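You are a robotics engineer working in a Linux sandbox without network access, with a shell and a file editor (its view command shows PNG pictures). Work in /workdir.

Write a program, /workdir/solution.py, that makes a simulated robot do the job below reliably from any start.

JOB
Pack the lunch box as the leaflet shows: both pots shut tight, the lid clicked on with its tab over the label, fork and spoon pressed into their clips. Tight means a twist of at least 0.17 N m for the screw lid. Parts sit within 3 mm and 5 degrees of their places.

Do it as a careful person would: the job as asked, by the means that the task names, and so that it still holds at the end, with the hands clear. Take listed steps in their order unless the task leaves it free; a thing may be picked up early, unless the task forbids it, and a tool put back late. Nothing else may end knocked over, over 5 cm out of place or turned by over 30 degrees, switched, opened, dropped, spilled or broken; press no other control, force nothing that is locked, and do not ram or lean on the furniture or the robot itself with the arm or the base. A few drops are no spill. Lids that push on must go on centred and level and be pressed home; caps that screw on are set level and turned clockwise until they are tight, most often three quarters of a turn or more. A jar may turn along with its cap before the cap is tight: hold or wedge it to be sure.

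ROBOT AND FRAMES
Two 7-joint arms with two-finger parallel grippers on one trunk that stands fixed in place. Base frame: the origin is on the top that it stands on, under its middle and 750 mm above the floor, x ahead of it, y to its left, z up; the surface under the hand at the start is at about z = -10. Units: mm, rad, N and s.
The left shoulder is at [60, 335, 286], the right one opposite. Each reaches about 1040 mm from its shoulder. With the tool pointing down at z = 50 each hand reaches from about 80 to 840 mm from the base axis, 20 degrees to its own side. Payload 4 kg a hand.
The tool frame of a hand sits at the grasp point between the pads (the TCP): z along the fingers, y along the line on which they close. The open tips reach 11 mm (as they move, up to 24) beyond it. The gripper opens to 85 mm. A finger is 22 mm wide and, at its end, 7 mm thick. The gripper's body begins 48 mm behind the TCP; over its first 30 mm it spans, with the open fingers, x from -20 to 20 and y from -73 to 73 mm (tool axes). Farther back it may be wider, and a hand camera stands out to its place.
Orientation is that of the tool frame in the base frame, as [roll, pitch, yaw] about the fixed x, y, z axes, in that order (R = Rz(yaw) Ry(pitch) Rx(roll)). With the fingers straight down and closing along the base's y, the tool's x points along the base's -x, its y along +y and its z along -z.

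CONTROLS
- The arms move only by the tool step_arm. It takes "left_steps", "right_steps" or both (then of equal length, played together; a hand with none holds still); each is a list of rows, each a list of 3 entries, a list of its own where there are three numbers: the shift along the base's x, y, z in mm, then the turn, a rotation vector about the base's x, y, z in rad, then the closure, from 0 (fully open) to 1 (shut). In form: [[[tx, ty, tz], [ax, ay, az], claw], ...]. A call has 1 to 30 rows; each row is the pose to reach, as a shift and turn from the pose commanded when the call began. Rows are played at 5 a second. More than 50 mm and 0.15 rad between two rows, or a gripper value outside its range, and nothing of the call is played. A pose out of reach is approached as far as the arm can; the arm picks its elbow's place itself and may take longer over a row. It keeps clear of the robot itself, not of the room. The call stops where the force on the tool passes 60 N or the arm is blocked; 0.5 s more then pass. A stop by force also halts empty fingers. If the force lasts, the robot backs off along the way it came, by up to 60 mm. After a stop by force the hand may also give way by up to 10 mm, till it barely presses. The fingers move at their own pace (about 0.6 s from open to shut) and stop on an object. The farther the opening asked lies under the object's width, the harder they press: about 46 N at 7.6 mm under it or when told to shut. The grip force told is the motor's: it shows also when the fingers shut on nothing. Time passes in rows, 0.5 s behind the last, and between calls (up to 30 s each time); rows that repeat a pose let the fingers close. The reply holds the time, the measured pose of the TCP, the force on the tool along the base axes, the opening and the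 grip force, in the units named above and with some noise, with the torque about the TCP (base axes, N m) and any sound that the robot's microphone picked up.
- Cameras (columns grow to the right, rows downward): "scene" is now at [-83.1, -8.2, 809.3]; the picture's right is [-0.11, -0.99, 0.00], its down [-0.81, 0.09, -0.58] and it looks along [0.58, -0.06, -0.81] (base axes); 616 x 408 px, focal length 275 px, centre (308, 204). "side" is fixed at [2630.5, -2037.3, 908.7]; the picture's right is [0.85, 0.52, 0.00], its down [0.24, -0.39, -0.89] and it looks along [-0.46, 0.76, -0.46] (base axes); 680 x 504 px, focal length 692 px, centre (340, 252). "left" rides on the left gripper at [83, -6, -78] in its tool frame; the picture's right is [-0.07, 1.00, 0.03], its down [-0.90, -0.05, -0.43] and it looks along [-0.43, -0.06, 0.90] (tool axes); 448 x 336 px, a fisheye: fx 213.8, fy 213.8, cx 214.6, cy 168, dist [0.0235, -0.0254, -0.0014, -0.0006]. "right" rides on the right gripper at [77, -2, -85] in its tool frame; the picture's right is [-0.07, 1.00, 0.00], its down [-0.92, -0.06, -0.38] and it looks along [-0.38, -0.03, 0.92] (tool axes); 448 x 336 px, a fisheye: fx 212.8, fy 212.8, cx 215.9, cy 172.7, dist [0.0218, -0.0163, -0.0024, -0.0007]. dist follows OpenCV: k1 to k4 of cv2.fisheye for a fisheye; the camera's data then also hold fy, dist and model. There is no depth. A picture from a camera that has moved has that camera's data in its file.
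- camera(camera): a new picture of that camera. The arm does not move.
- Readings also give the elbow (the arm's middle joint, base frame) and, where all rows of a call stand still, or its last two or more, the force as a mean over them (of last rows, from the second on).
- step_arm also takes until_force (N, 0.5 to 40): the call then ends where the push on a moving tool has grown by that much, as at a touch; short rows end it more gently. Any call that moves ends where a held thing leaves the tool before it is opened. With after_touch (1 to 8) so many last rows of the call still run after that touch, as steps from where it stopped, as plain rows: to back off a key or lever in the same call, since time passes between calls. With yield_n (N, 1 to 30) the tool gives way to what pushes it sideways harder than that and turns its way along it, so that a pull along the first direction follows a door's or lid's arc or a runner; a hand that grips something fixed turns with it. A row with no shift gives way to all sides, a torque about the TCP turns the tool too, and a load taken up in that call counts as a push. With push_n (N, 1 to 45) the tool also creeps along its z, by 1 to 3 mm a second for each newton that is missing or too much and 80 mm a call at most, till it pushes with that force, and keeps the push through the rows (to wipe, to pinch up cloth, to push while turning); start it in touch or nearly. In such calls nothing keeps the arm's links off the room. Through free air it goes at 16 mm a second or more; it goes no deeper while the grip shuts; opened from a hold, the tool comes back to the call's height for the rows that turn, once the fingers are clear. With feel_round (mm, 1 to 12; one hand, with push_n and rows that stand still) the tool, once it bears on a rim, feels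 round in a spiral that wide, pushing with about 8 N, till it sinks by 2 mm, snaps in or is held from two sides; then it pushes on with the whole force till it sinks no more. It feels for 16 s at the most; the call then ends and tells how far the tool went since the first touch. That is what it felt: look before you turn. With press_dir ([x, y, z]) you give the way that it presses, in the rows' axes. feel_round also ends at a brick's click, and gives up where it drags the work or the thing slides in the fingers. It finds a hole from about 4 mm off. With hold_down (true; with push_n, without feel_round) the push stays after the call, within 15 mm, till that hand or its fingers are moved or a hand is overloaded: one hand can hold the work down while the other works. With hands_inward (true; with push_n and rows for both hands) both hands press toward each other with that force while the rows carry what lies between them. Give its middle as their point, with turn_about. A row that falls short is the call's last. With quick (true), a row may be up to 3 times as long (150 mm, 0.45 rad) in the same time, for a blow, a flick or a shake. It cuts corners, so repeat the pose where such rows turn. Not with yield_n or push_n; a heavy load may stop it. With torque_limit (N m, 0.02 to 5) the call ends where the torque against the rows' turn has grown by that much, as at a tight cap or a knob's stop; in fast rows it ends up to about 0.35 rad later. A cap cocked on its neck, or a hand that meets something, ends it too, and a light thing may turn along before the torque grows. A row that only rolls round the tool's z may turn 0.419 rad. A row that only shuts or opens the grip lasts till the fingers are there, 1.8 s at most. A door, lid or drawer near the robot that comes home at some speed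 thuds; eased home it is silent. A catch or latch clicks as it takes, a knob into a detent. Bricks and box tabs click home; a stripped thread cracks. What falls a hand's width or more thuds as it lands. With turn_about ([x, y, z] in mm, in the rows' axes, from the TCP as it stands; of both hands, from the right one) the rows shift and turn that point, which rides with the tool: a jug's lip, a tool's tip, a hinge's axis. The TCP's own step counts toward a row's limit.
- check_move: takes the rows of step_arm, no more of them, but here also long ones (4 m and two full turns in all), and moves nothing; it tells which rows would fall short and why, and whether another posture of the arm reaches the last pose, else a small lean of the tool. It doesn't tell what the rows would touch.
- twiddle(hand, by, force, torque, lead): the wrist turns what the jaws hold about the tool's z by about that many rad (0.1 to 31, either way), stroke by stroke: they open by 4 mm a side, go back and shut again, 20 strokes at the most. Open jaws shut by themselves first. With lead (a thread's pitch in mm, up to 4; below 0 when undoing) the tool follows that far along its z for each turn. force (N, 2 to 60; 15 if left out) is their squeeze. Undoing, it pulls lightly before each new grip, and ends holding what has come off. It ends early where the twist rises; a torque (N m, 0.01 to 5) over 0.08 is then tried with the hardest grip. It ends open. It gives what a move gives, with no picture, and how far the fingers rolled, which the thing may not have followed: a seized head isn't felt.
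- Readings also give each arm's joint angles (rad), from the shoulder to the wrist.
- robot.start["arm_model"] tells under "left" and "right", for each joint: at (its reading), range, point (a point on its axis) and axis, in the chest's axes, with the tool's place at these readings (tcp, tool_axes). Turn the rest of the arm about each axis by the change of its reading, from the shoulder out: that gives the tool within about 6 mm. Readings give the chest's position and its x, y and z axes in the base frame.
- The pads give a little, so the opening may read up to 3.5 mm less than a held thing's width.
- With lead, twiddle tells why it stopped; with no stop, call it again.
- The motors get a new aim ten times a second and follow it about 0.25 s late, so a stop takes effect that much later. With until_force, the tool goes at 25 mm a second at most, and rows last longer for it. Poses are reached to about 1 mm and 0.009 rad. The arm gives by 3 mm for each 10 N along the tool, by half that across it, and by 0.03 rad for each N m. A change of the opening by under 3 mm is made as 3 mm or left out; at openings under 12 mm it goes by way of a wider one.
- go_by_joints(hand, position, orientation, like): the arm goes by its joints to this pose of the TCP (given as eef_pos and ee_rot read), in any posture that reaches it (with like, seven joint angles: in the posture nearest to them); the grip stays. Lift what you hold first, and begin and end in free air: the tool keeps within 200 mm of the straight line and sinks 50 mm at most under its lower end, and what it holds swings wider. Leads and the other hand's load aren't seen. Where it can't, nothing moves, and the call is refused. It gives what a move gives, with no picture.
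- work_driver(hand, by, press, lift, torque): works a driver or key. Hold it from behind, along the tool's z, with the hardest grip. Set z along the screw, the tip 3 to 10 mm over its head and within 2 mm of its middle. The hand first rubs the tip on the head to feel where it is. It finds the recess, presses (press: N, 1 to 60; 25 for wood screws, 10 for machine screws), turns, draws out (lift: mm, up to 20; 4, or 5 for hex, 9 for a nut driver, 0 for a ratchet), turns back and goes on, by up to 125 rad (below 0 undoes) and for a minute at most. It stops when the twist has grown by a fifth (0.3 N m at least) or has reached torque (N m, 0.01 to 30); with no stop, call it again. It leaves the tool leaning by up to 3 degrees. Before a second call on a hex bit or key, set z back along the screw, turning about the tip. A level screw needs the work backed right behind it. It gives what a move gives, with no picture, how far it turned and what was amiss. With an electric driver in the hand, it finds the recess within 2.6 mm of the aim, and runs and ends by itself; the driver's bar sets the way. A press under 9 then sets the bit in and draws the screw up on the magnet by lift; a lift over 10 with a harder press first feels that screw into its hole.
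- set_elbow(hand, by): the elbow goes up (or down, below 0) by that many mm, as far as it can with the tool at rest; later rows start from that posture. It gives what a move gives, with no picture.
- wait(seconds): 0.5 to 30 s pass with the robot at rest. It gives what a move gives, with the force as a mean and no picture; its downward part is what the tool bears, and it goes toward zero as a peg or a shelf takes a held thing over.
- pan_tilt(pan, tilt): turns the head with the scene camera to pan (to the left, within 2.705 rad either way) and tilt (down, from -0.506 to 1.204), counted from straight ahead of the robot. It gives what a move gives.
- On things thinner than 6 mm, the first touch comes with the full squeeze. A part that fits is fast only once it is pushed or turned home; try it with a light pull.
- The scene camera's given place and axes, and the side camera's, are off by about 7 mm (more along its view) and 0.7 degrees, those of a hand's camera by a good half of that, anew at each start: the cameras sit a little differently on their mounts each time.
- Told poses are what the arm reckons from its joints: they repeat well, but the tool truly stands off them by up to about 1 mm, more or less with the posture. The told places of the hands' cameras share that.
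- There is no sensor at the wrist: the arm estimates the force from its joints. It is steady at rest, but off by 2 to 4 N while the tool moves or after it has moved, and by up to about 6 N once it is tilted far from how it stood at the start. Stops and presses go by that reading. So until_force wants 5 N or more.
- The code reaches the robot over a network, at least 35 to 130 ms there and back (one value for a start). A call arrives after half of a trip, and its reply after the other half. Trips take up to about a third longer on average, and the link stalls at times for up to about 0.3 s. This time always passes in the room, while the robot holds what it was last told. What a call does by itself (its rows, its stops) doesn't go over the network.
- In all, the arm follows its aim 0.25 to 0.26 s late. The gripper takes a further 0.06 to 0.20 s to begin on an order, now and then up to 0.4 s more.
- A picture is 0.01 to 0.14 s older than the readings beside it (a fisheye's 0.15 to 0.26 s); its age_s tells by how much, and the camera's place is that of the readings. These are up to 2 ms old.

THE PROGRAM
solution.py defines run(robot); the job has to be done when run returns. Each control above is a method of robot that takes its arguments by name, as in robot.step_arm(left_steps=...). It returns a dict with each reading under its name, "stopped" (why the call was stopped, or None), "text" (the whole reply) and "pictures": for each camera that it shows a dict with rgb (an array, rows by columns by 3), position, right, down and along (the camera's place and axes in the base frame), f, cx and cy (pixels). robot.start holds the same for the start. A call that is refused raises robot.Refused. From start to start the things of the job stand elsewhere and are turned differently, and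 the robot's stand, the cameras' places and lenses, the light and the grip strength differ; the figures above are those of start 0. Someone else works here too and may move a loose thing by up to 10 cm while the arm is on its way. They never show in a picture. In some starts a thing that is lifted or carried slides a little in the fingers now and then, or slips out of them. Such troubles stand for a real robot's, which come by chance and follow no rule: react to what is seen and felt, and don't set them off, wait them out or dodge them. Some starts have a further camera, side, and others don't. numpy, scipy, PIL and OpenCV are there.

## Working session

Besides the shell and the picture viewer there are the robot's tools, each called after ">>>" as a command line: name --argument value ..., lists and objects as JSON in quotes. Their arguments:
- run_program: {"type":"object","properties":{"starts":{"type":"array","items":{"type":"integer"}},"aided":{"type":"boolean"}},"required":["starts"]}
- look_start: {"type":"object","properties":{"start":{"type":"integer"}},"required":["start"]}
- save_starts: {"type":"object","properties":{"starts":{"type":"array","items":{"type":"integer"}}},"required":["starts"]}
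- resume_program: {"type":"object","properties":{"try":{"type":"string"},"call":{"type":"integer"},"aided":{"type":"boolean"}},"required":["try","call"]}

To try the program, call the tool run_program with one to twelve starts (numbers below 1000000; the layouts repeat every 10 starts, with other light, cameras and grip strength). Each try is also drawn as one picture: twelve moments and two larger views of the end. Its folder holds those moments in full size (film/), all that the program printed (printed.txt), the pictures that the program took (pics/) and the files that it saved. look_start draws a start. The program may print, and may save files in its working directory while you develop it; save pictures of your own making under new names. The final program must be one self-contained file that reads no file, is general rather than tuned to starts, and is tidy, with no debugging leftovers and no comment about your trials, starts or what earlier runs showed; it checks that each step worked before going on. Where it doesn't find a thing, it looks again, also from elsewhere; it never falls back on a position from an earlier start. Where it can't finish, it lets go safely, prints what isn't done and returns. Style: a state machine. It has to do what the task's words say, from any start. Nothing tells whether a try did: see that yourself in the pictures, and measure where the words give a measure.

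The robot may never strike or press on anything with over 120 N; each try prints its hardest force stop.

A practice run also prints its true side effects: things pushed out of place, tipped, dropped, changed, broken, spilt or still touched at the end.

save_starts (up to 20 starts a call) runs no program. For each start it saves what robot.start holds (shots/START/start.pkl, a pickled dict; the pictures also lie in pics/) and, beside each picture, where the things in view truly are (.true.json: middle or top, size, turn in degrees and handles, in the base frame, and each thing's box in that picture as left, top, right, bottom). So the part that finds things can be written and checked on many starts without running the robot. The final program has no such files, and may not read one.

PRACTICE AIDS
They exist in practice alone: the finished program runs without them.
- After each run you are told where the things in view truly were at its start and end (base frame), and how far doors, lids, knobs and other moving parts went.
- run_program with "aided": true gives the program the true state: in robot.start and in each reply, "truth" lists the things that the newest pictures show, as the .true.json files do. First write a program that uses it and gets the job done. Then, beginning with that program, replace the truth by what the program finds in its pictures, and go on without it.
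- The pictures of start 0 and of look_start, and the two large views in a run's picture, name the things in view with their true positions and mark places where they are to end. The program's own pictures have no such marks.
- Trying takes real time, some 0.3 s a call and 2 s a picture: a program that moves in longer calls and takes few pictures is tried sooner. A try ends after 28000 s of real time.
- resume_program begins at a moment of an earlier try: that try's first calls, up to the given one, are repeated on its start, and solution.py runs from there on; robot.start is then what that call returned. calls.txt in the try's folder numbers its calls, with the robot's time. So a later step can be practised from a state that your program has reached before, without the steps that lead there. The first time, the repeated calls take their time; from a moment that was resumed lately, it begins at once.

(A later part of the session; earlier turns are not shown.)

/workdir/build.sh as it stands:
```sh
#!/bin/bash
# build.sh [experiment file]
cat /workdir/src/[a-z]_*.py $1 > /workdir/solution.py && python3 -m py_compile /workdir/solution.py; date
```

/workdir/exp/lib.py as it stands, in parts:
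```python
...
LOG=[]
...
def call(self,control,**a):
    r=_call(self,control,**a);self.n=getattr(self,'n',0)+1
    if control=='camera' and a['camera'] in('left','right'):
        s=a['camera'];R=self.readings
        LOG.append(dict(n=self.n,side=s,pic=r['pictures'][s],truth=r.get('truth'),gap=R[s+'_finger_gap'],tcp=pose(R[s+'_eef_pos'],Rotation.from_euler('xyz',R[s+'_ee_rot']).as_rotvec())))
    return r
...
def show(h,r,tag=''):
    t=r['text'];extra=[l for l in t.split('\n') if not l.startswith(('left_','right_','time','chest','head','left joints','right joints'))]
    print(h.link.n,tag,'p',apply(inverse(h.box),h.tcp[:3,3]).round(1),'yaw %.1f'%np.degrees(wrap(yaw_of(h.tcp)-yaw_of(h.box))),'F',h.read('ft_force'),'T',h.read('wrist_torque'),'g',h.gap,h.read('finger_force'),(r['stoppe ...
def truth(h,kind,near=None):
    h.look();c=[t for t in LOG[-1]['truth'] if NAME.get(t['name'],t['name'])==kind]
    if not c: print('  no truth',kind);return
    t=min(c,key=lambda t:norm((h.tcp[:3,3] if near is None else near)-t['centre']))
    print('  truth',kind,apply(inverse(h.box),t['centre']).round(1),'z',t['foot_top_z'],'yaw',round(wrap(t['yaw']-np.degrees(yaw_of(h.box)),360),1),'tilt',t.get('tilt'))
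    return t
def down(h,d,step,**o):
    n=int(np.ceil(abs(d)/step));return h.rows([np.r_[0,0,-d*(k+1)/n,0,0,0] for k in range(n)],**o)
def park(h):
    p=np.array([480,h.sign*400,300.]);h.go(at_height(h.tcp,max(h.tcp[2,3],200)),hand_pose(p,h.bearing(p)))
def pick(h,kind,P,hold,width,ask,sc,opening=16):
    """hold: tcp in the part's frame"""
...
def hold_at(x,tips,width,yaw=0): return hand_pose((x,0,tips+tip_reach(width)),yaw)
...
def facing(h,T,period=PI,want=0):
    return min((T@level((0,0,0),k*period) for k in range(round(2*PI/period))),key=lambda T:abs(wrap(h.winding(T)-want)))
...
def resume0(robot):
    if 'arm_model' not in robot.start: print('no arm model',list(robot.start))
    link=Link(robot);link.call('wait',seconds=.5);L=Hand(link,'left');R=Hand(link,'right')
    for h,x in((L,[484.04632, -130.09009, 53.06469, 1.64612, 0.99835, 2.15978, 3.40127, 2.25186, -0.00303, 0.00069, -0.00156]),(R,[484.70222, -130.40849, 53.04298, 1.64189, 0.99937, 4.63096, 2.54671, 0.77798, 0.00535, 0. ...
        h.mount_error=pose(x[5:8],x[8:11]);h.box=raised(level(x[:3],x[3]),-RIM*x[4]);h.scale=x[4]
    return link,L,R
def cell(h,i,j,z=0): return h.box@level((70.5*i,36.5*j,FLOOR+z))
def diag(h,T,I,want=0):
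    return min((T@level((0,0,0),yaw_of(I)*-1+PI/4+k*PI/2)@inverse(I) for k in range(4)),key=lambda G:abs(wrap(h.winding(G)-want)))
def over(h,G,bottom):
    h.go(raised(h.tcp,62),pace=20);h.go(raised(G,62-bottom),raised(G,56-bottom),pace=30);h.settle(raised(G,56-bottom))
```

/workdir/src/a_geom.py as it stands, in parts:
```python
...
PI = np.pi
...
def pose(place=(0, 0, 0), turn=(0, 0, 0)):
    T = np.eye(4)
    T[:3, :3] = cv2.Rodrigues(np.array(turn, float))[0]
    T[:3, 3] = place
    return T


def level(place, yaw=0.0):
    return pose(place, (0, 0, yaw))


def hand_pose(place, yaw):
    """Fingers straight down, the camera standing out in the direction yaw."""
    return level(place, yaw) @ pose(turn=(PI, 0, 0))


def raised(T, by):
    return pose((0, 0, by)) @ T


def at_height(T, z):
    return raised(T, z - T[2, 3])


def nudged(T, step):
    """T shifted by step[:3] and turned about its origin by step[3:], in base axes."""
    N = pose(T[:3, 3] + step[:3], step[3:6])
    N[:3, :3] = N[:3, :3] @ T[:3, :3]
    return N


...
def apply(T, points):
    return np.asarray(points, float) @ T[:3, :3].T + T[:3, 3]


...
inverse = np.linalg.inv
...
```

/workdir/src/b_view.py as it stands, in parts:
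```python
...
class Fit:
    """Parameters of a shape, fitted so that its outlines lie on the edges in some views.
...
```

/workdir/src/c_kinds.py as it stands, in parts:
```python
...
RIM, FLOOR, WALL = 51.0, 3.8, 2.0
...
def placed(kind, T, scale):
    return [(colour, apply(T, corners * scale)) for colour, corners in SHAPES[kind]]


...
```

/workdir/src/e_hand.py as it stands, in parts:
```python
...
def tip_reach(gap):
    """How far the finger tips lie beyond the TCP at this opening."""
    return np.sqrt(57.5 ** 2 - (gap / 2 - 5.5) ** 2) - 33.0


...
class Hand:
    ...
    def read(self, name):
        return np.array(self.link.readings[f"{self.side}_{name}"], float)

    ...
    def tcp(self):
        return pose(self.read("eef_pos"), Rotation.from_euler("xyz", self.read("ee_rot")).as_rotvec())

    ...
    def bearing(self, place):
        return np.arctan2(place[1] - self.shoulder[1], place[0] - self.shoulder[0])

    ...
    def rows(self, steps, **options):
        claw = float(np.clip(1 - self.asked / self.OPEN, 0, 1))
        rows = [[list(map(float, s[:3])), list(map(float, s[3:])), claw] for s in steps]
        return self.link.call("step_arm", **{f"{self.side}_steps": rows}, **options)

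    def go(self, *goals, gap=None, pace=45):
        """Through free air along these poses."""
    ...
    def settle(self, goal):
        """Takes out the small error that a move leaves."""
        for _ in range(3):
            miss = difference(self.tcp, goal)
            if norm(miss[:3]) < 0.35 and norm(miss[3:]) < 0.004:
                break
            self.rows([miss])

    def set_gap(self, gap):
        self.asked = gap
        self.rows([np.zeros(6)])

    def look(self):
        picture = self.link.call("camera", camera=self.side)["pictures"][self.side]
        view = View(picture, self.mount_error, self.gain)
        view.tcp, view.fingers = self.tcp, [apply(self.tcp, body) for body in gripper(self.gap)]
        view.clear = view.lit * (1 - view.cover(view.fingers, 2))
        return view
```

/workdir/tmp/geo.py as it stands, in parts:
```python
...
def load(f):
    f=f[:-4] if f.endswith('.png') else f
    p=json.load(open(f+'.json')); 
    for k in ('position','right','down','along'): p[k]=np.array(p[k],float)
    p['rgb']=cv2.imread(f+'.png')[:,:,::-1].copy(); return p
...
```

>>> resume_program --try "006_start0" --call 131 --aided true

```text
start 0: the program ran to its end; ended at 309 s after 108 calls; force stops 1, the hardest at 69 N; side effects: none; picture: runs/007_start0/film.png
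truly, at the start (base frame, mm): long divider middle [362.0, -115.0, 21.0], turned -71.0 degrees; short divider middle [607.0, -220.0, 21.0], turned 76.0 degrees; short divider middle [596.0, -10.0, 21.0], turned -85.0 degrees; dip pot middle [364.0, 30.0, 19.0], turned 94.0 degrees; raisin pot middle [422.0, 194.0, 19.0], turned -100.0 degrees; baking cup middle [517.0, 42.0, 13.0], turned 94.0 degrees; mini quiche middle [580.0, 109.0, 15.0], turned -102.0 degrees; baking cup middle [511.0, 125.0, 13.0], turned 94.0 degrees; mini quiche middle [368.0, 102.0, 15.0], turned -149.0 degrees; clementine middle [483.0, 206.0, 21.0], turned 29.0 degrees; ice pack middle [349.0, 205.0, 14.0], turned -12.0 degrees; snap lid middle [422.0, 49.0, 7.0], turned -153.0 degrees; screw lid middle [438.0, 110.0, 7.0], turned 60.0 degrees; lunch box lid middle [460.0, -374.0, 16.0], turned -86.0 degrees; lunch fork middle [574.0, -384.0, 13.0], turned -76.0 degrees; lunch spoon middle [628.0, -373.0, 13.0], turned 94.0 degrees
truly, at the end (base frame, mm): long divider middle [477.0, -99.0, 25.0], turned -93.0 degrees; short divider middle [479.0, -64.0, 25.0], turned 177.0 degrees; short divider middle [475.0, -135.0, 25.0], turned 177.0 degrees; dip pot middle [433.0, -166.0, 23.0], turned 29.0 degrees; raisin pot middle [507.0, -170.0, 23.0], turned -178.0 degrees; baking cup middle [517.0, 42.0, 13.0], turned 94.0 degrees; mini quiche middle [581.0, 109.0, 15.0], turned -102.0 degrees; baking cup middle [511.0, 125.0, 13.0], turned 94.0 degrees; mini quiche middle [368.0, 102.0, 15.0], turned -149.0 degrees; clementine middle [483.0, 206.0, 21.0], turned 29.0 degrees; ice pack middle [349.0, 205.0, 14.0], turned -12.0 degrees; snap lid middle [422.0, 49.0, 7.0], turned -153.0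 degrees; screw lid middle [507.0, -170.0, 40.0], turned 79.0 degrees; lunch box lid middle [460.0, -374.0, 16.0], turned -86.0 degrees; lunch fork middle [574.0, -384.0, 13.0], turned -76.0 degrees; lunch spoon middle [628.0, -373.0, 13.0], turned 94.0 degrees
r as the arm can: row 1 (row 1: joint 7 at its end (1 is at the shoulder); short by 0.0 mm and 0.105 rad) stops so far: 1, the hardest at 69 N
98 turn p [-43.  -21.6  51.3] yaw 26.0 F [-2.9 -0.3  5.9] T [-0.09 -0.04  0.26] g 48.8 45.7  left hand out of reach, approached as far as the arm can: row 1 (row 1: joint 7 at its end (1 is at the shoulder); short by 0.0 mm and 0.105 rad) stops so far: 1, the hardest at 69 N
99 turn p [-43.  -21.7  51.3] yaw 26.0 F [-2.8 -0.3  5.8] T [-0.1  -0.04  0.27] g 48.8 45.9  left hand out of reach, approached as far as the arm can: row 1 (row 1: joint 7 at its end (1 is at the shoulder); short by 0.0 mm and 0.105 rad) stops so far: 1, the hardest at 69 N
  truth screw lid [-41.4 -18.9  37.9] z [34.0, 46.0] yaw -14.3 tilt 1
   pot ([506.0, -170.0, 23.0], -177.0)
101 turn p [-43.  -21.7  51.3] yaw 26.0 F [-3.  -0.2  5.9] T [-0.11 -0.08  0.27] g 48.8 45.7  left hand out of reach, approached as far as the arm can: row 1 (row 1: joint 7 at its end (1 is at the shoulder); short by 0.0 mm and 0.105 rad) stops so far: 1, the hardest at 69 N
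102 turn p [-43.  -21.7  51.3] yaw 26.0 F [-2.9 -0.3  5.8] T [-0.12 -0.07  0.27] g 48.8 46.0  left hand out of reach, approached as far as the arm can: row 1 (row 1: joint 7 at its end (1 is at the shoulder); short by 0.0 mm and 0.105 rad) stops so far: 1, the hardest at 69 N
103 turn p [-43.  -21.8  51.3] yaw 26.0 F [-2.7 -0.4  5.7] T [-0.1  -0.05  0.27] g 48.8 46.1  left hand out of reach, approached as far as the arm can: row 1 (row 1: joint 7 at its end (1 is at the shoulder); short by 0.0 mm and 0.105 rad) stops so far: 1, the hardest at 69 N
  truth screw lid [-41.4 -18.9  37.9] z [34.0, 46.0] yaw -14.3 tilt 1
   pot ([506.0, -170.0, 23.0], -177.0)
105 turn p [-43.  -21.8  51.3] yaw 26.0 F [-2.6 -0.5  5.6] T [-0.1  -0.06  0.26] g 48.8 45.5  left hand out of reach, approached as far as the arm can: row 1 (row 1: joint 7 at its end (1 is at the shoulder); short by 0.0 mm and 0.105 rad) stops so far: 1, the hardest at 69 N
106 open p [-42.7 -22.2  51.8] yaw 26.0 F [0.5 0.3 2. ] T [-0.12 -0.06  0.22] g 53.2 0.1  stops so far: 1, the hardest at 69 N
107 up p [-41.6 -21.2  84.7] yaw 25.9 F [-0.6  1.3 -0.8] T [-0.27 -0.05  0.22] g 53.2 0.1  left hand out of reach, approached as far as the arm can: row 5 (row 5: joint 7 at its end (1 is at the shoulder); short by 4.0 mm and 0.0 rad) stops so far: 1, the hardest at 69 N
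  truth screw lid [-41.5 -19.9  37.9] z [34.0, 46.0] yaw -15.3 tilt 0
calls 108
```

```bash
cd /workdir && sed 's/left hand out of reach.*//; s/stops so far.*//' runs/007_start0/printed.txt | head -56 | cut -c1-330
```

```text
raisin pot fit [-0.46  0.37  0.    0.    0.    0.  ] 0.5514705882352942
13 grip p [328.9  38.2  48.3] yaw -94.3 F [ 0.1 -0.4  1.6] T [-0.12  0.01  0.15] g 40.5 17.8  
  truth raisin pot [-71.9 -37.6  72.9] z [57.0, 92.0] yaw 124.7 tilt 1
22 low p [-70.5 -36.3  56.5] yaw -134.8 F [0.1 0.5 1.4] T [-0.08  0.02  0.25] g 40.5 17.1  
23 down p [-70.8 -36.6  52.3] yaw -134.8 F [-0.9  1.4  6.1] T [-0.04  0.07  0.29] g 40.5 17.3  
24 open p [-70.7 -36.5  52.3] yaw -134.8 F [-0.5  0.2  2.1] T [-0.05 -0.07  0.32] g 47.5 0.0  
  truth raisin pot [-71.9 -36.6  20.9] z [6.0, 41.0] yaw 124.7 tilt 0
dip pot fit [1.85 0.33 0.   0.   0.   0.  ] 0.7792207792207793
37 grip p [169.3 105.8  48.4] yaw -77.1 F [-0.4  0.   2.4] T [-0.1  -0.06  0.17] g 39.2 13.9  
  truth dip pot [-70.3  37.4  71.9] z [56.0, 91.0] yaw -58.3 tilt 0
46 low p [-70.9  36.5  56.8] yaw -135.1 F [-0.9 -0.2  0.1] T [-0.08 -0.12  0.24] g 39.2 14.2  
47 down p [-70.8  36.2  52.1] yaw -135.1 F [-1.   1.1  4.6] T [-0.15  0.    0.2 ] g 39.2 14.7  
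48 open p [-70.6  36.3  49.9] yaw -135.1 F [-0.3 -0.7  1.2] T [ 0.06 -0.08  0.27] g 47.3 0.1  
  truth dip pot [-70.3  37.4  20.9] z [6.0, 41.0] yaw -58.3 tilt 0
screw lid fit [-0.03 -0.48  0.    0.    0.    0.  ] 0.9875
62 grip p [242.4  26.3  25.5] yaw 7.3 F [-0.6  1.5  1. ] T [-0.17 -0.01  0.24] g 48.0 45.6  
  truth screw lid [-70.9 -36.7  59.9] z [57.0, 68.0] yaw -87.3 tilt 0
74 down p [-69.3 -36.8  60.7] yaw -44.8 F [-1.2  0.5  1.8] T [-0.01 -0.14  0.25] g 48.0 45.7 stopped in row 7 (left hand): the force on the tool changed by as much as was asked; the c stopped in row 7 (left hand): the force on the tool changed by as much as was asked; the commanded pose now lies on the row's line, as far along a
  truth screw lid [-68.9 -36.9  40.9] z [37.0, 48.0] yaw -86.3 tilt 0
taken
[ 0.94  1.23  0.42  0.56 -0.4   1.41 -1.59]
76 turn p [-70.1 -41.2  60.4] yaw -67.3 F [-0.6  4.9 18.1] T [-0.16 -0.12  0.39] g 48.0 45.8  
77 turn p [-71.  -41.4  60.3] yaw -90.7 F [-0.1  4.1 19.4] T [ 0.13 -0.14  0.26] g 48.0 45.8  
78 turn p [-71.5 -41.2  59.7] yaw -113.5 F [-0.3  4.6 20.1] T [ 0.15 -0.09  0.29] g 48.0 45.7  
  truth screw lid [-72.2 -41.6  39.9] z [36.0, 48.0] yaw -155.3 tilt 0
   pot ([531.0, -199.0, 23.0], -157.0)
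80 turn p [-72.2 -41.2  59.6] yaw -136.2 F [-0.4  4.  20.1] T [-0.03  0.01  0.24] g 48.0 45.7  
81 turn p [-73.7 -37.9  59.4] yaw -159.3 F [-2.9  2.8 20.3] T [-0.05  0.07  0.39] g 48.0 45.3  
82 turn p [-73.8 -38.   59.2] yaw 177.8 F [-1.2  1.5 17.5] T [-0.23  0.28  0.21] g 48.0 45.5  
  truth screw lid [-74.9 -37.4  38.9] z [35.0, 47.0] yaw 135.7 tilt 0
   pot ([527.0, -202.0, 23.0], -167.0)
84 turn p [-73.9 -38.1  58.9] yaw 155.1 F [-2.9  2.9 20.5] T [-0.19  0.11  0.15] g 48.0 46.0  
85 turn p [-74.  -38.5  58.6] yaw 132.1 F [-1.2  1.8 20. ] T [-0.05  0.07  0.28] g 48.0 46.0  
86 turn p [-74.2 -38.6  58.4] yaw 109.2 F [-1.4 -1.2 20. ] T [0.24 0.03 0.21] g 48.0 46.0  
  truth screw lid [-74.9 -37.4  38.9] z [34.0, 47.0] yaw 67.7 tilt 1
   pot ([527.0, -202.0, 23.0], -169.0)
88 turn p [-74.1 -39.   58.1] yaw 86.0 F [-0.4  0.2 18.2] T [-0.01 -0.05  0.28] g 48.0 45.6  
89 turn p [-74.2 -39.1  57.9] yaw 63.5 F [-1.  -0.1 18.2] T [ 0.03 -0.12  0.26] g 48.0 45.7  
90 turn p [-74.2 -38.9  57.6] yaw 40.4 F [-0.6 -0.4 21.1] T [-0.04 -0.05  0.22] g 48.0 45.4  
  truth screw lid [-74.  -38.5  37.9] z [34.0, 46.0] yaw -1.3 tilt 0
   pot ([528.0, -201.0, 23.0], -171.0)
92 turn p [-43.8 -21.3  52. ] yaw 29.1 F [0.  1.1 2. ] T [-0.27  0.19  0.19] g 48.8 45.4 stopped in row 4 (left hand): the force on the tool passed its limit at 69 N (the readings 
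  truth screw lid [-42.4 -18.8  37.9] z [34.0, 47.0] yaw -11.3 tilt 1
   pot ([506.0, -171.0, 23.0], -175.0)
94 turn p [-42.6 -20.8  51.2] yaw 25.9 F [-2.9 -1.4  5.1] T [-0.07 -0.05  0.23] g 48.8 45.8  
95 turn p [-42.9 -21.5  51.3] yaw 26.0 F [-2.9 -0.1  5.9] T [-0.11 -0.03  0.24] g 48.8 45.9  
  truth screw lid [-41.4 -18.9  37.9] z [34.0, 46.0] yaw -14.3 tilt 1
   pot ([506.0, -170.0, 23.0], -177.0)
97 turn p [-43.  -21.6  51.3] yaw 26.0 F [-2.9 -0.2  5.7] T [-0.1  -0.04  0.26] g 48.8 46.0  
98 turn p [-43.  -21.6  51.3] yaw 26.0 F [-2.9 -0.3  5.9] T [-0.09 -0.04  0.26] g 48.8 45.7  
99 turn p [-43.  -21.7  51.3] yaw 26.0 F [-2.8 -0.3  5.8] T [-0.1  -0.04  0.27] g 48.8 45.9  
  truth screw lid [-41.4 -18.9  37.9] z [34.0, 46.0] yaw -14.3 tilt 1
   pot ([506.0, -170.0, 23.0], -177.0)
101 turn p [-43.  -21.7  51.3] yaw 26.0 F [-3.  -0.2  5.9] T [-0.11 -0.08  0.27] g 48.8 45.7  
102 turn p [-43.  -21.7  51.3] yaw 26.0 F [-2.9 -0.3  5.8] T [-0.12 -0.07  0.27] g 48.8 46.0  
103 turn p [-43.  -21.8  51.3] yaw 26.0 F [-2.7 -0.4  5.7] T [-0.1  -0.05  0.27] g 48.8 46.1  
```

View /workdir/runs/007_start0/film.png

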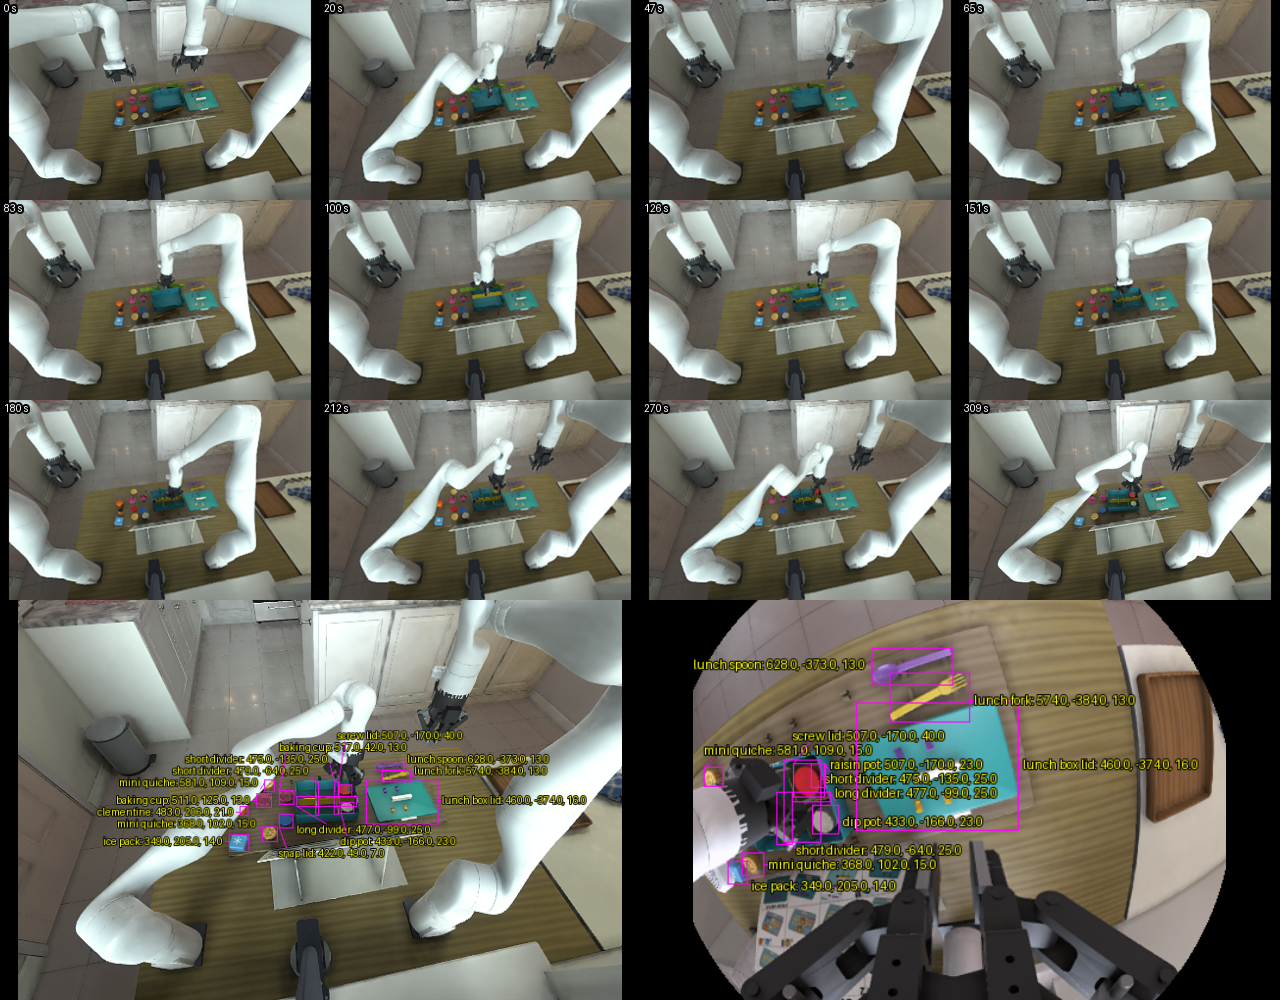

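```bash
cd /workdir && sed -n '1,2p;200,208p' runs/007_start0/calls.txt; python3 -c "
import pickle
s=pickle.load(open('shots/0/start.pkl','rb'));print(s['arm_model']['left']['range'],list(s));print(s.get('text'))
L=pickle.load(open('runs/007_start0/log.pkl','rb'));print([t for t in L[-1]['truth'] if t['name'] in('screw lid','raisin pot')])"; grep '^92' runs/007_start0/printed.txt
cat > exp/e3.py <<'E'

def both(h):
    truth(h,'screw lid');T=LOG[-1]['truth'];print('     ',[(t['name'][:4],t['centre'][:2],t['yaw']) for t in T if t['name'] in('raisin pot','long divider')])
def main(robot):
    link,L,R=resume0(robot);sc=1;h=L;z=h.box[2,3];Z=[np.zeros(6)]
    print([k for k in link.call('wait',seconds=1)])
    for p in (20,40): show(h,h.rows(Z*6,push_n=p),'push')
    show(h,h.rows(Z*6,push_n=2),'unload')
    h.set_gap(53);h.go(raised(h.tcp,60),pace=15);park(L);h=R
    h.go(hand_pose(cell(h,-1,-1,110)[:3,3],0),gap=85);t=truth(h,'screw lid')
    c=np.array(t['centre'])-(.3,1.1,0);c[2]=t['foot_top_z'][1]+tip_reach(26)
    for p,n in ((12,5),(25,2),(44,2)):
        G=hand_pose(c,h.bearing(c)+2.3);h.go(raised(G,25),raised(G,3),gap=26);h.settle(raised(G,3));print(h.read('joint angles'))
        for k in range(2):show(h,link.call('wait',seconds=1),'free')
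        show(h,h.rows(Z*6,push_n=p),'push')
        for k in range(n):
            show(h,h.rows([np.r_[0,0,0,0,0,-.1*min(i+1,9)] for i in range(13)],push_n=p),'turn');both(h)
        show(h,link.call('wait',seconds=1),'rest');show(h,link.call('wait',seconds=1),'rest')
        show(h,down(h,-35,4),'up')
    print('calls',link.n)
E
./build.sh "exp/lib.py exp/e3.py"
```

```text
1 4.8 s step_arm
2 6.6 s step_arm
200 272.9 s camera
201 274.3 s step_arm
202 275.2 s step_arm
203 276.0 s step_arm
204 276.9 s step_arm
205 278.9 s step_arm
206 279.0 s camera
207 280.4 s step_arm
208 281.8 s step_arm
[[-3.05433, 3.05433], [-2.19911, 2.19911], [-3.05433, 3.05433], [0.03491, 2.53073], [-3.05433, 3.05433], [-2.04204, 2.04204], [-3.05433, 3.05433]] ['stopped', 'text', 'time', 'left_eef_pos', 'left_ee_rot', 'left_ft_force', 'left_wrist_torque', 'left_finger_gap', 'left_finger_force', 'left_joint angles', 'left_elbow', 'right_eef_pos', 'right_ee_rot', 'right_ft_force', 'right_wrist_torque', 'right_finger_gap', 'right_finger_force', 'right_joint angles', 'right_elbow', 'chest position', 'chest axes', 'head pan, tilt', 'pictures', 'arm_model']
time: 0.0
left_eef_pos: [443.2, 125.0, 289.2]
left_ee_rot: [-3.141, 0.002, 3.141]
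left_ft_force: [0.0, 0.0, 0.0]
left_wrist_torque: [0.0, 0.0, 0.0]
left_finger_gap: 85.1
left_finger_force: 0.0
left_joint angles: [0.044, 0.391, -0.649, 1.515, 0.241, 1.316, 2.424]
left_elbow: [216.8, 329.8, 676.0]
right_eef_pos: [415.6, -198.2, 353.6]
right_ee_rot: [3.142, 0.004, 3.14]
right_ft_force: [0.0, 0.0, 0.0]
right_wrist_torque: [0.0, 0.0, 0.0]
right_finger_gap: 85.1
right_finger_force: 0.1
right_joint angles: [-0.494, 0.349, -1.185, 1.51, 0.325, 1.497, 2.445]
right_elbow: [177.1, -404.0, 683.2]
chest position: [0.0, 0.0, 285.9]
chest axes: [[1.0, 0.0, 0.0], [0.0, 1.0, 0.0], [0.0, 0.0, 1.0]]
head pan, tilt: [-0.106, 0.951]
[{'name': 'raisin pot', 'centre': [507.0, -170.0, 23.0], 'size': [45.0, 45.0, 35.0], 'yaw': -178.0, 'tilt': 0, 'foot_top_z': [6.0, 41.0]}, {'name': 'screw lid', 'centre': [507.0, -170.0, 40.0], 'size': [48.0, 48.0, 11.0], 'yaw': 79.0, 'tilt': 0, 'foot_top_z': [34.0, 46.0]}]
92 turn p [-43.8 -21.3  52. ] yaw 29.1 F [0.  1.1 2. ] T [-0.27  0.19  0.19] g 48.8 45.4 stopped in row 4 (left hand): the force on the tool passed its limit at 69 N (the readings left hand out of reach, approached as far as the arm can: row 3 (row 3: joint 7 at its end (1 is at the shoulder); short by 0.0 mm and 0.017 rad) stops so far: 1, the hardest at 69 N stopped in row 4 (left hand): the force on the tool passed its limit at 69 N 
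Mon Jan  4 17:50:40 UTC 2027
```

>>> resume_program --try "007_start0" --call 205 --aided true

```text
start 0: the program ran to its end; ended at 385 s after 60 calls; force stops 0; side effects: the hand isn't clear of lb short2; picture: runs/008_start0/film.png
truly, at the start (base frame, mm): long divider middle [362.0, -115.0, 21.0], turned -71.0 degrees; short divider middle [607.0, -220.0, 21.0], turned 76.0 degrees; short divider middle [596.0, -10.0, 21.0], turned -85.0 degrees; dip pot middle [364.0, 30.0, 19.0], turned 94.0 degrees; raisin pot middle [422.0, 194.0, 19.0], turned -100.0 degrees; baking cup middle [517.0, 42.0, 13.0], turned 94.0 degrees; mini quiche middle [580.0, 109.0, 15.0], turned -102.0 degrees; baking cup middle [511.0, 125.0, 13.0], turned 94.0 degrees; mini quiche middle [368.0, 102.0, 15.0], turned -149.0 degrees; clementine middle [483.0, 206.0, 21.0], turned 29.0 degrees; ice pack middle [349.0, 205.0, 14.0], turned -12.0 degrees; snap lid middle [422.0, 49.0, 7.0], turned -153.0 degrees; screw lid middle [438.0, 110.0, 7.0], turned 60.0 degrees; lunch box lid middle [460.0, -374.0, 16.0], turned -86.0 degrees; lunch fork middle [574.0, -384.0, 13.0], turned -76.0 degrees; lunch spoon middle [628.0, -373.0, 13.0], turned 94.0 degrees
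truly, at the end (base frame, mm): long divider middle [488.0, -129.0, 25.0], turned -86.0 degrees; short divider middle [486.0, -94.0, 25.0], turned -176.0 degrees; short divider middle [491.0, -164.0, 25.0], turned -176.0 degrees; dip pot middle [456.0, -203.0, 23.0], turned 36.0 degrees; raisin pot middle [524.0, -197.0, 23.0], turned -159.0 degrees; baking cup middle [518.0, 42.0, 13.0], turned 94.0 degrees; mini quiche middle [581.0, 109.0, 15.0], turned -102.0 degrees; baking cup middle [511.0, 125.0, 13.0], turned 94.0 degrees; mini quiche middle [368.0, 103.0, 15.0], turned -149.0 degrees; clementine middle [483.0, 206.0, 21.0], turned 29.0 degrees; ice pack middle [349.0, 205.0, 14.0], turned -12.0 degrees; snap lid middle [422.0, 49.0, 7.0], turned -153.0 degrees; screw lid middle [524.0, -197.0, 38.0], turned -95.0 degrees; lunch box lid middle [460.0, -374.0, 16.0], turned -86.0 degrees; lunch fork middle [574.0, -384.0, 13.0], turned -76.0 degrees; lunch spoon middle [628.0, -373.0, 13.0], turned 94.0 degrees
. ] T [ 0.07  0.26 -0.21] g 26.0 1.1  
31 up p [-69.6 -34.   95.4] yaw 155.7 F [ 0.  -1.7 -0.2] T [ 0.22  0.08 -0.21] g 25.5 0.0  
[-0.18  0.84 -0.77  1.68  0.7   0.92  1.72]
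37 free p [-69.3 -34.5  73. ] yaw 53.8 F [ 0.3  0.3 -1.7] T [-0.06  0.03 -0.09] g 25.5 0.1  
38 free p [-69.3 -34.5  73. ] yaw 53.8 F [ 0.3  0.2 -1.6] T [-0.06  0.03 -0.09] g 25.5 0.0  
39 push p [-68.8 -35.1  67.1] yaw 53.8 F [-4.7 -1.8 25.5] T [ 0.04  0.31 -0.06] g 26.4 3.4  
40 turn p [-69.  -36.   66.6] yaw 2.2 F [-3.7 -1.5 24.7] T [-0.04  0.3  -0.11] g 26.4 3.8  
  truth screw lid [-67.2 -34.6  36.9] z [33.0, 45.0] yaw -35.1 tilt 0
      [('long', [486.0, -129.0], -87.0), ('rais', [524.0, -195.0], -150.0)]
42 turn p [-68.7 -36.7  65.9] yaw -49.4 F [-3.7 -2.5 25. ] T [ 0.17  0.43 -0.04] g 26.4 3.1  
  truth screw lid [-67.4 -36.6  36.9] z [33.0, 44.0] yaw -86.1 tilt 0
      [('long', [486.0, -129.0], -87.0), ('rais', [526.0, -195.0], -151.0)]
44 rest p [-68.5 -37.3  66.2] yaw -49.4 F [-2.8 -2.2 24.6] T [ 0.19  0.41 -0.05] g 26.4 2.9  
45 rest p [-68.4 -37.8  66.2] yaw -49.4 F [-2.1 -2.  24.4] T [ 0.2   0.39 -0.05] g 26.4 2.7  
46 up p [-69.8 -34.   87.4] yaw -49.5 F [ 1.5  0.  -1.2] T [ 0.15  0.39 -0.2 ] g 25.5 0.1  
[-0.16  0.82 -0.73  1.68  0.68  0.9   1.73]
51 free p [-69.3 -33.6  72.3] yaw 53.5 F [-1.2 -0.3  0.1] T [ 0.12 -0.11 -0.11] g 25.5 0.1  
52 free p [-69.3 -33.7  72.3] yaw 53.5 F [-1.2 -0.3  0.1] T [ 0.12 -0.12 -0.12] g 25.5 0.1  
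53 push p [-68.7 -35.9  65.8] yaw 53.6 F [-8.8 -4.5 45. ] T [-0.06  0.47  0.03] g 25.5 10.6  
54 turn p [-67.2 -37.5  65.2] yaw 2.0 F [-5.  -1.5 44. ] T [-0.02  0.62 -0.16] g 25.5 10.3  
  truth screw lid [-66.5 -38.7  35.9] z [32.0, 44.0] yaw -138.1 tilt 0
      [('long', [488.0, -129.0], -86.0), ('rais', [528.0, -194.0], -152.0)]
56 turn p [-66.6 -41.1  64.7] yaw -49.4 F [-4.1 -2.3 43.7] T [ 0.14  0.51 -0.16] g 25.5 10.1  
  truth screw lid [-66.6 -40.7  34.9] z [32.0, 43.0] yaw 169.9 tilt 0
      [('long', [488.0, -129.0], -86.0), ('rais', [530.0, -194.0], -159.0)]
58 rest p [-66.5 -41.6  64.8] yaw -49.5 F [-3.  -2.2 43.4] T [ 0.14  0.47 -0.16] g 25.5 9.7  
59 rest p [-66.4 -41.9  64.9] yaw -49.5 F [-2.3 -2.1 43. ] T [ 0.14  0.46 -0.14] g 25.5 10.2  
60 up p [-69.3 -34.1  73.3] yaw -49.6 F [ 0.   1.2 -0.4] T [-0.05  0.09 -0.19] g 26.4 0.1 stopped in row 9 (right hand): the held thing left the tool; the commanded pose is now the stopped in row 9 (right hand): the held thing left the tool; the commanded pose is now the measured one
calls 60
```

```bash
cd /workdir && head -42 runs/008_start0/printed.txt | cut -c1-200
```

```text
['stopped', 'text', 'time', 'left_eef_pos', 'left_ee_rot', 'left_ft_force', 'left_mean force', 'left_wrist_torque', 'left_finger_gap', 'left_finger_force', 'left_joint angles', 'left_elbow', 'right_ee
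3 push p [-71.1 -37.3  30.8] yaw -44.8 F [-1.3  4.4  7. ] T [-0.51 -0.12  0.37] g 48.0 0.0  
4 push p [-78.6 -42.8  27.4] yaw -44.9 F [-7.5  8.6 35.1] T [-1.3  -1.18  0.27] g 48.4 1.9  
5 unload p [-72.8 -37.5  28.4] yaw -45.0 F [ 0.1 -0.7  4.7] T [-0.03 -0.45  0.14] g 48.0 0.0  
  truth screw lid [-68.2 -34.5  40.9] z [37.0, 48.0] yaw -86.1 tilt 0
[-0.22  0.87 -0.85  1.68  0.79  0.96  1.65]
16 free p [-69.4 -33.8  72.7] yaw 53.4 F [ 0.9  0.3 -0.8] T [ 0.08  0.19 -0.08] g 25.5 0.0  
17 free p [-69.3 -33.8  72.6] yaw 53.4 F [ 0.9  0.4 -0.8] T [ 0.07  0.19 -0.07] g 25.5 0.0  
18 push p [-68.9 -35.1  69.9] yaw 53.5 F [-1.1 -0.9 12.4] T [-0.14  0.31 -0.08] g 26.0 1.8  
19 turn p [-68.1 -35.1  69.5] yaw 2.2 F [-1.5  0.  11.2] T [ 0.07  0.12 -0.18] g 26.0 1.6  
  truth screw lid [-67.3 -35.6  39.9] z [36.0, 48.0] yaw -137.1 tilt 0
      [('long', [486.0, -129.0], -87.0), ('rais', [525.0, -195.0], -145.0)]
21 turn p [-67.6 -35.7  69.1] yaw -49.1 F [-1.9  1.7 12. ] T [-0.04  0.09 -0.16] g 26.0 1.2  
  truth screw lid [-68.4 -36.5  38.9] z [36.0, 47.0] yaw 170.9 tilt 0
      [('long', [486.0, -129.0], -87.0), ('rais', [526.0, -196.0], -146.0)]
23 turn p [-68.  -37.   68.5] yaw -100.9 F [ 1.2  0.6 11.6] T [ 0.11  0.3  -0.23] g 26.0 1.1  
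  truth screw lid [-68.4 -36.5  38.9] z [35.0, 47.0] yaw 119.9 tilt 0
      [('long', [486.0, -129.0], -87.0), ('rais', [526.0, -196.0], -147.0)]
25 turn p [-68.4 -37.5  68.1] yaw -152.5 F [ 0.9 -0.3 11.9] T [ 0.02  0.23 -0.22] g 26.0 1.0  
  truth screw lid [-68.3 -35.5  37.9] z [35.0, 46.0] yaw 67.9 tilt 0
      [('long', [486.0, -129.0], -87.0), ('rais', [525.0, -196.0], -148.0)]
27 turn p [-69.6 -37.1  67.7] yaw 156.2 F [ 1.5 -0.9 11.9] T [ 0.04  0.25 -0.2 ] g 26.0 1.1  
  truth screw lid [-68.3 -35.5  37.9] z [34.0, 46.0] yaw 16.9 tilt 0
      [('long', [486.0, -129.0], -87.0), ('rais', [525.0, -196.0], -149.0)]
29 rest p [-69.5 -37.1  67.7] yaw 156.2 F [ 1.3 -0.7 12. ] T [ 0.06  0.25 -0.21] g 26.0 0.8  
30 rest p [-69.4 -37.1  67.7] yaw 156.2 F [ 1.2 -0.7 12. ] T [ 0.07  0.26 -0.21] g 26.0 1.1  
31 up p [-69.6 -34.   95.4] yaw 155.7 F [ 0.  -1.7 -0.2] T [ 0.22  0.08 -0.21] g 25.5 0.0  
[-0.18  0.84 -0.77  1.68  0.7   0.92  1.72]
37 free p [-69.3 -34.5  73. ] yaw 53.8 F [ 0.3  0.3 -1.7] T [-0.06  0.03 -0.09] g 25.5 0.1  
38 free p [-69.3 -34.5  73. ] yaw 53.8 F [ 0.3  0.2 -1.6] T [-0.06  0.03 -0.09] g 25.5 0.0  
39 push p [-68.8 -35.1  67.1] yaw 53.8 F [-4.7 -1.8 25.5] T [ 0.04  0.31 -0.06] g 26.4 3.4  
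40 turn p [-69.  -36.   66.6] yaw 2.2 F [-3.7 -1.5 24.7] T [-0.04  0.3  -0.11] g 26.4 3.8  
  truth screw lid [-67.2 -34.6  36.9] z [33.0, 45.0] yaw -35.1 tilt 0
      [('long', [486.0, -129.0], -87.0), ('rais', [524.0, -195.0], -150.0)]
42 turn p [-68.7 -36.7  65.9] yaw -49.4 F [-3.7 -2.5 25. ] T [ 0.17  0.43 -0.04] g 26.4 3.1  
  truth screw lid [-67.4 -36.6  36.9] z [33.0, 44.0] yaw -86.1 tilt 0
      [('long', [486.0, -129.0], -87.0), ('rais', [526.0, -195.0], -151.0)]
44 rest p [-68.5 -37.3  66.2] yaw -49.4 F [-2.8 -2.2 24.6] T [ 0.19  0.41 -0.05] g 26.4 2.9  
45 rest p [-68.4 -37.8  66.2] yaw -49.4 F [-2.1 -2.  24.4] T [ 0.2   0.39 -0.05] g 26.4 2.7  
46 up p [-69.8 -34.   87.4] yaw -49.5 F [ 1.5  0.  -1.2] T [ 0.15  0.39 -0.2 ] g 25.5 0.1  
[-0.16  0.82 -0.73  1.68  0.68  0.9   1.73]
51 free p [-69.3 -33.6  72.3] yaw 53.5 F [-1.2 -0.3  0.1] T [ 0.12 -0.11 -0.11] g 25.5 0.1  
```

```bash
cd /workdir && cat >> exp/lib.py <<'E'
Z=[np.zeros(6)]
def rebox(h):
    V=[];p=apply(h.box,[0,0,115])
    for r in (-.8,.8):
        h.go(at_height(h.tcp,max(h.tcp[2,3],115)),hand_pose(p,h.bearing(p)+r));V.append(h.look())
    f=Fit(lambda x,v:placed('box',nudged(h.box,x),h.scale),np.zeros(6),[8,8,0,0,0,.05],V,(12,6,3,2));print('rebox',f.x,f.support);h.box=nudged(h.box,f.x)
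E
cat > exp/e4.py <<'E'

def both(h):
    h.look();T=LOG[-1]['truth'];print('     ',[(t['name'][:4],t['centre'],t['yaw']) for t in T if t['name'] in('raisin pot','long divider','screw lid')])
def main(robot):
    link,L,R=resume0(robot);sc=1;h=R;z=h.box[2,3];h.asked=26;c=h.tcp[:3,3].copy()
    def fix(): return np.r_[.7*(c-h.tcp[:3,3])[:2]+.25*h.read('ft_force')[:2],0,0,0,0]
    for k in range(10):
        show(h,h.rows([fix()+np.r_[0,0,0,0,0,-.08*(i+1)] for i in range(3)],push_n=44),'turn')
        if k%3==0:both(h)
    show(h,down(h,-35,4),'up');G=hand_pose(c,h.bearing(c)+2.3);h.go(raised(G,25),raised(G,4));h.settle(raised(G,4))
    for k in range(4):show(h,h.rows([np.r_[0,0,0,0,0,-.08*(i+1)] for i in range(3)]),'free')
    for p in (15,30,45):
        for k in range(4):show(h,h.rows([fix()+np.r_[0,0,0,0,0,-.08*(i+1)] for i in range(3)],push_n=p),'turn')
        both(h)
    show(h,h.rows(Z*3,push_n=15),'15');d=h.box[:3,1]
    for k in range(5):show(h,h.rows([np.r_[d*(i+1)*.7,0,0,0] for i in range(3)],push_n=15),'slide')
    both(h);down(h,-20,4);h.go(raised(h.tcp,40),gap=85);park(R);h=L;rebox(h);truth(h,'raisin pot')
    kind='snap lid';P=level((422,49,z),0.6)
    H=hold_at(0,3,48);I=pick(h,kind,P,H,48,0,sc,10)
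    G=diag(h,cell(h,-1,1,34.7),inverse(H));over(h,G,FLOOR+34.7);truth(h,kind);truth(h,'dip pot')
    h.go(raised(G,2),pace=8);h.settle(raised(G,2));show(h,down(h,15,1,until_force=6),'down');truth(h,kind);c=h.tcp[:3,3].copy()
    for p in (10,18,26,34,42):
        r=h.rows([fix()]*4,push_n=p);show(h,r,'press')
        if 'click' in r['text']: print({k:v for k,v in r.items() if not k.startswith(('left','right','text'))});break
    show(h,h.rows([fix()]*3,push_n=2),'unload');h.set_gap(54);h.go(raised(h.tcp,50),pace=12);truth(h,kind)
    for kind,xy,yaw,i,j,tips,w,ask,lift in (('baking cup',(518,42),0,0,1,14,53,49,0),('baking cup',(511,125),.6,0,-1,14,53,46,0),('quiche',(581,109),PI/2,0,1,20.5,47,44,1.5),('quiche',(368,102),PI/2+.5,0,-1,20.5,47,41,1.5),('clementine',(483,206),PI/2,1,1,20,50,46,0)):
        if i or (kind=='baking cup' and j==1):h.asked=85;rebox(h)
        H=hold_at(0,tips,w);pick(h,kind,level((*xy,z),yaw),H,w,ask,sc,12)
        G=diag(h,cell(h,i,j,lift),inverse(H));over(h,G,FLOOR);truth(h,kind)
        h.go(raised(G,4),pace=8);show(h,link.call('wait',seconds=.5),'low');show(h,down(h,4.5,1,until_force=6),'down')
        h.asked=w+4;show(h,h.rows(Z),'open');h.go(raised(G,50),pace=12);truth(h,kind)
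    kind='ice pack';H=hold_at(0,17,50.6);pick(h,kind,level((349,205,z),np.radians(78)),H,50.6,46,sc,12)
    G=facing(h,cell(h,1,-1)@H);over(h,G,FLOOR);truth(h,kind)
    h.go(raised(G,30),pace=8)
    for k in range(8):
        r=down(h,3,1);show(h,r,'down')
        if h.read('ft_force')[2]>5: down(h,-4,1);break
    h.asked=55;show(h,h.rows(Z),'open');h.go(raised(G,50),pace=12);truth(h,kind);h.asked=85;rebox(h)
    park(L);h=R;rebox(h)
    kind='box lid';H=hold_at(0,14,13);P=level((460,-374,z),np.radians(-86))@pose((0,4.3,0))
    pick(h,kind,P,H,13,0,sc,16);G=h.box@pose((0,0,RIM))@H;over(h,G,RIM);truth(h,kind)
    h.go(raised(G,2),pace=8);h.settle(raised(G,2));show(h,down(h,15,1,until_force=6),'down');truth(h,kind);c=h.tcp[:3,3].copy()
    for p in (10,18,26,34,42,45):
        r=h.rows([fix()]*4,push_n=p);show(h,r,'press')
    show(h,h.rows([fix()]*3,push_n=2),'unload');h.set_gap(30);h.go(raised(h.tcp,50),pace=12);truth(h,kind)
    print('calls',link.n)
E
./build.sh "exp/lib.py exp/e4.py"
```

```text
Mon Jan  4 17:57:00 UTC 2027
```

>>> resume_program --try "008_start0" --call 264 --aided true

```text
start 0: the program ran to its end; ended at 740 s after 282 calls; force stops 0; side effects: none; picture: runs/009_start0/film.png
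truly, at the start (base frame, mm): long divider middle [362.0, -115.0, 21.0], turned -71.0 degrees; short divider middle [607.0, -220.0, 21.0], turned 76.0 degrees; short divider middle [596.0, -10.0, 21.0], turned -85.0 degrees; dip pot middle [364.0, 30.0, 19.0], turned 94.0 degrees; raisin pot middle [422.0, 194.0, 19.0], turned -100.0 degrees; baking cup middle [517.0, 42.0, 13.0], turned 94.0 degrees; mini quiche middle [580.0, 109.0, 15.0], turned -102.0 degrees; baking cup middle [511.0, 125.0, 13.0], turned 94.0 degrees; mini quiche middle [368.0, 102.0, 15.0], turned -149.0 degrees; clementine middle [483.0, 206.0, 21.0], turned 29.0 degrees; ice pack middle [349.0, 205.0, 14.0], turned -12.0 degrees; snap lid middle [422.0, 49.0, 7.0], turned -153.0 degrees; screw lid middle [438.0, 110.0, 7.0], turned 60.0 degrees; lunch box lid middle [460.0, -374.0, 16.0], turned -86.0 degrees; lunch fork middle [574.0, -384.0, 13.0], turned -76.0 degrees; lunch spoon middle [628.0, -373.0, 13.0], turned 94.0 degrees
truly, at the end (base frame, mm): long divider middle [483.0, -122.0, 24.0], turned -86.0 degrees; short divider middle [480.0, -87.0, 24.0], turned -176.0 degrees; short divider middle [485.0, -158.0, 24.0], turned -176.0 degrees; dip pot middle [448.0, -192.0, 23.0], turned 34.0 degrees; raisin pot middle [524.0, -184.0, 23.0], turned -87.0 degrees; baking cup middle [517.0, 43.0, 13.0], turned 95.0 degrees; mini quiche middle [446.0, -125.0, 18.0], turned 125.0 degrees; baking cup middle [511.0, 126.0, 13.0], turned 88.0 degrees; mini quiche middle [519.0, -120.0, 18.0], turned 51.0 degrees; clementine middle [440.0, -55.0, 25.0], turned -102.0 degrees; ice pack middle [513.0, -51.0, 18.0], turned -177.0 degrees; snap lid middle [448.0, -192.0, 38.0], turned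 128.0 degrees; screw lid middle [524.0, -184.0, 38.0], turned -27.0 degrees; lunch box lid middle [486.0, -122.0, 60.0], turned 94.0 degrees; lunch fork middle [574.0, -383.0, 13.0], turned -76.0 degrees; lunch spoon middle [628.0, -373.0, 13.0], turned 94.0 degrees
low p [70.3 36.9 48.4] yaw -135.2 F [-0.3  0.8  0.6] T [-0.07 -0.05  0.19] g 47.5 3.8  
210 down p [70.4 36.9 44.5] yaw -135.2 F [-0.8  1.8  1.3] T [-0.23 -0.15  0.13] g 47.5 3.8  
211 open p [70.4 36.7 44. ] yaw -134.8 F [-0.5  1.2  1.2] T [-0.15 -0.1   0.14] g 53.9 0.1  
  truth clementine [71.3 37.8 22.9] z [6.0, 44.0] yaw 163.3 tilt 0
ice pack fit [ 0.71 -0.06  0.    0.    0.   -0.01] 1.0
224 grip p [335.4 108.6  37.8] yaw -17.0 F [-0.1  0.2  0.9] T [-0.08 -0.01  0.11] g 51.3 22.0  
  truth ice pack [ 69.3 -36.3  67.9] z [58.0, 83.0] yaw 90.3 tilt 0
231 down p [ 70.4 -36.3  68.8] yaw 179.9 F [-1.6  1.7  0.2] T [-0.25 -0.14  0.32] g 51.3 22.9  
232 down p [ 70.5 -36.3  65.8] yaw 179.9 F [-0.5  1.3  0.1] T [-0.23 -0.06  0.32] g 51.3 22.7  
233 down p [ 70.2 -36.4  65.6] yaw -179.9 F [-1.9  2.9  5.3] T [-0.24 -0.15  0.32] g 51.3 22.9  
235 open p [ 70.  -36.7  66.6] yaw -179.9 F [-0.2  1.4  0.6] T [-0.24  0.    0.25] g 55.2 0.1  
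  truth ice pack [ 69.2 -37.3  15.9] z [6.0, 30.0] yaw 89.3 tilt 0
rebox [ 1.66  1.04  0.    0.    0.   -0.01] 0.8492366412213741
rebox [ 2.62  9.83  0.    0.    0.   -0.  ] 0.8568702290076335
box lid fit [ 0.68 -0.33  0.    0.    0.    0.01] 0.8791946308724832
258 grip p [-250.9   39.4   38.8] yaw -179.5 F [-1.2 -0.1  0.8] T [ 0.33 -0.05  0.02] g 13.2 45.4  
  truth box lid [ 1.4 -2.8 68.9] z [56.0, 86.0] yaw 0.2 tilt 0
271 down p [-0.  -0.4 83.6] yaw -0.0 F [0.6 0.5 0.9] T [ 0.01  0.23 -0.03] g 13.2 45.6 stopped in row 12 (right hand): the force on the tool changed by as much as was asked; the stopped in row 12 (right hand): the force on the tool changed by as much as was asked; the commanded pose now lies on the row's line, as far along as the tool got
  truth box lid [ 0.4 -2.7 58.9] z [47.0, 75.0] yaw 0.2 tilt 0
273 press p [-0.1 -0.6 83.5] yaw 0.1 F [-1.8 -0.8  9. ] T [-0.06  0.15  0.01] g 13.2 46.6  
274 press p [ 0.  -0.8 83.4] yaw 0.1 F [-2.3 -2.  16.4] T [-0.1   0.27  0.03] g 13.2 46.6  
275 press p [ 0.1 -0.9 83.3] yaw 0.1 F [-2.9 -2.  25.4] T [-0.15  0.42  0.01] g 13.2 46.4  
276 press p [ 0.1 -0.2 82.3] yaw 0.1 F [-4.9 -4.4 32.8] T [0.13 0.43 0.06] g 13.2 46.2  heard: snap
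277 press p [ 0.1 -0.2 82.3] yaw 0.1 F [-3.8 -2.9 40.7] T [ 0.01  0.49 -0.02] g 13.2 45.3  
278 press p [ 0.2 -0.3 82.2] yaw 0.2 F [-4.6 -2.1 44.2] T [ 0.03  0.49 -0.04] g 13.2 46.3  
279 unload p [-2.2  3.6 82.3] yaw 0.1 F [ 2.3 -0.2  3.8] T [ 0.28  0.08 -0.27] g 13.2 45.8  
  truth box lid [-1.3  1.4 57.9] z [45.0, 74.0] yaw 0.2 tilt 0
calls 282
```

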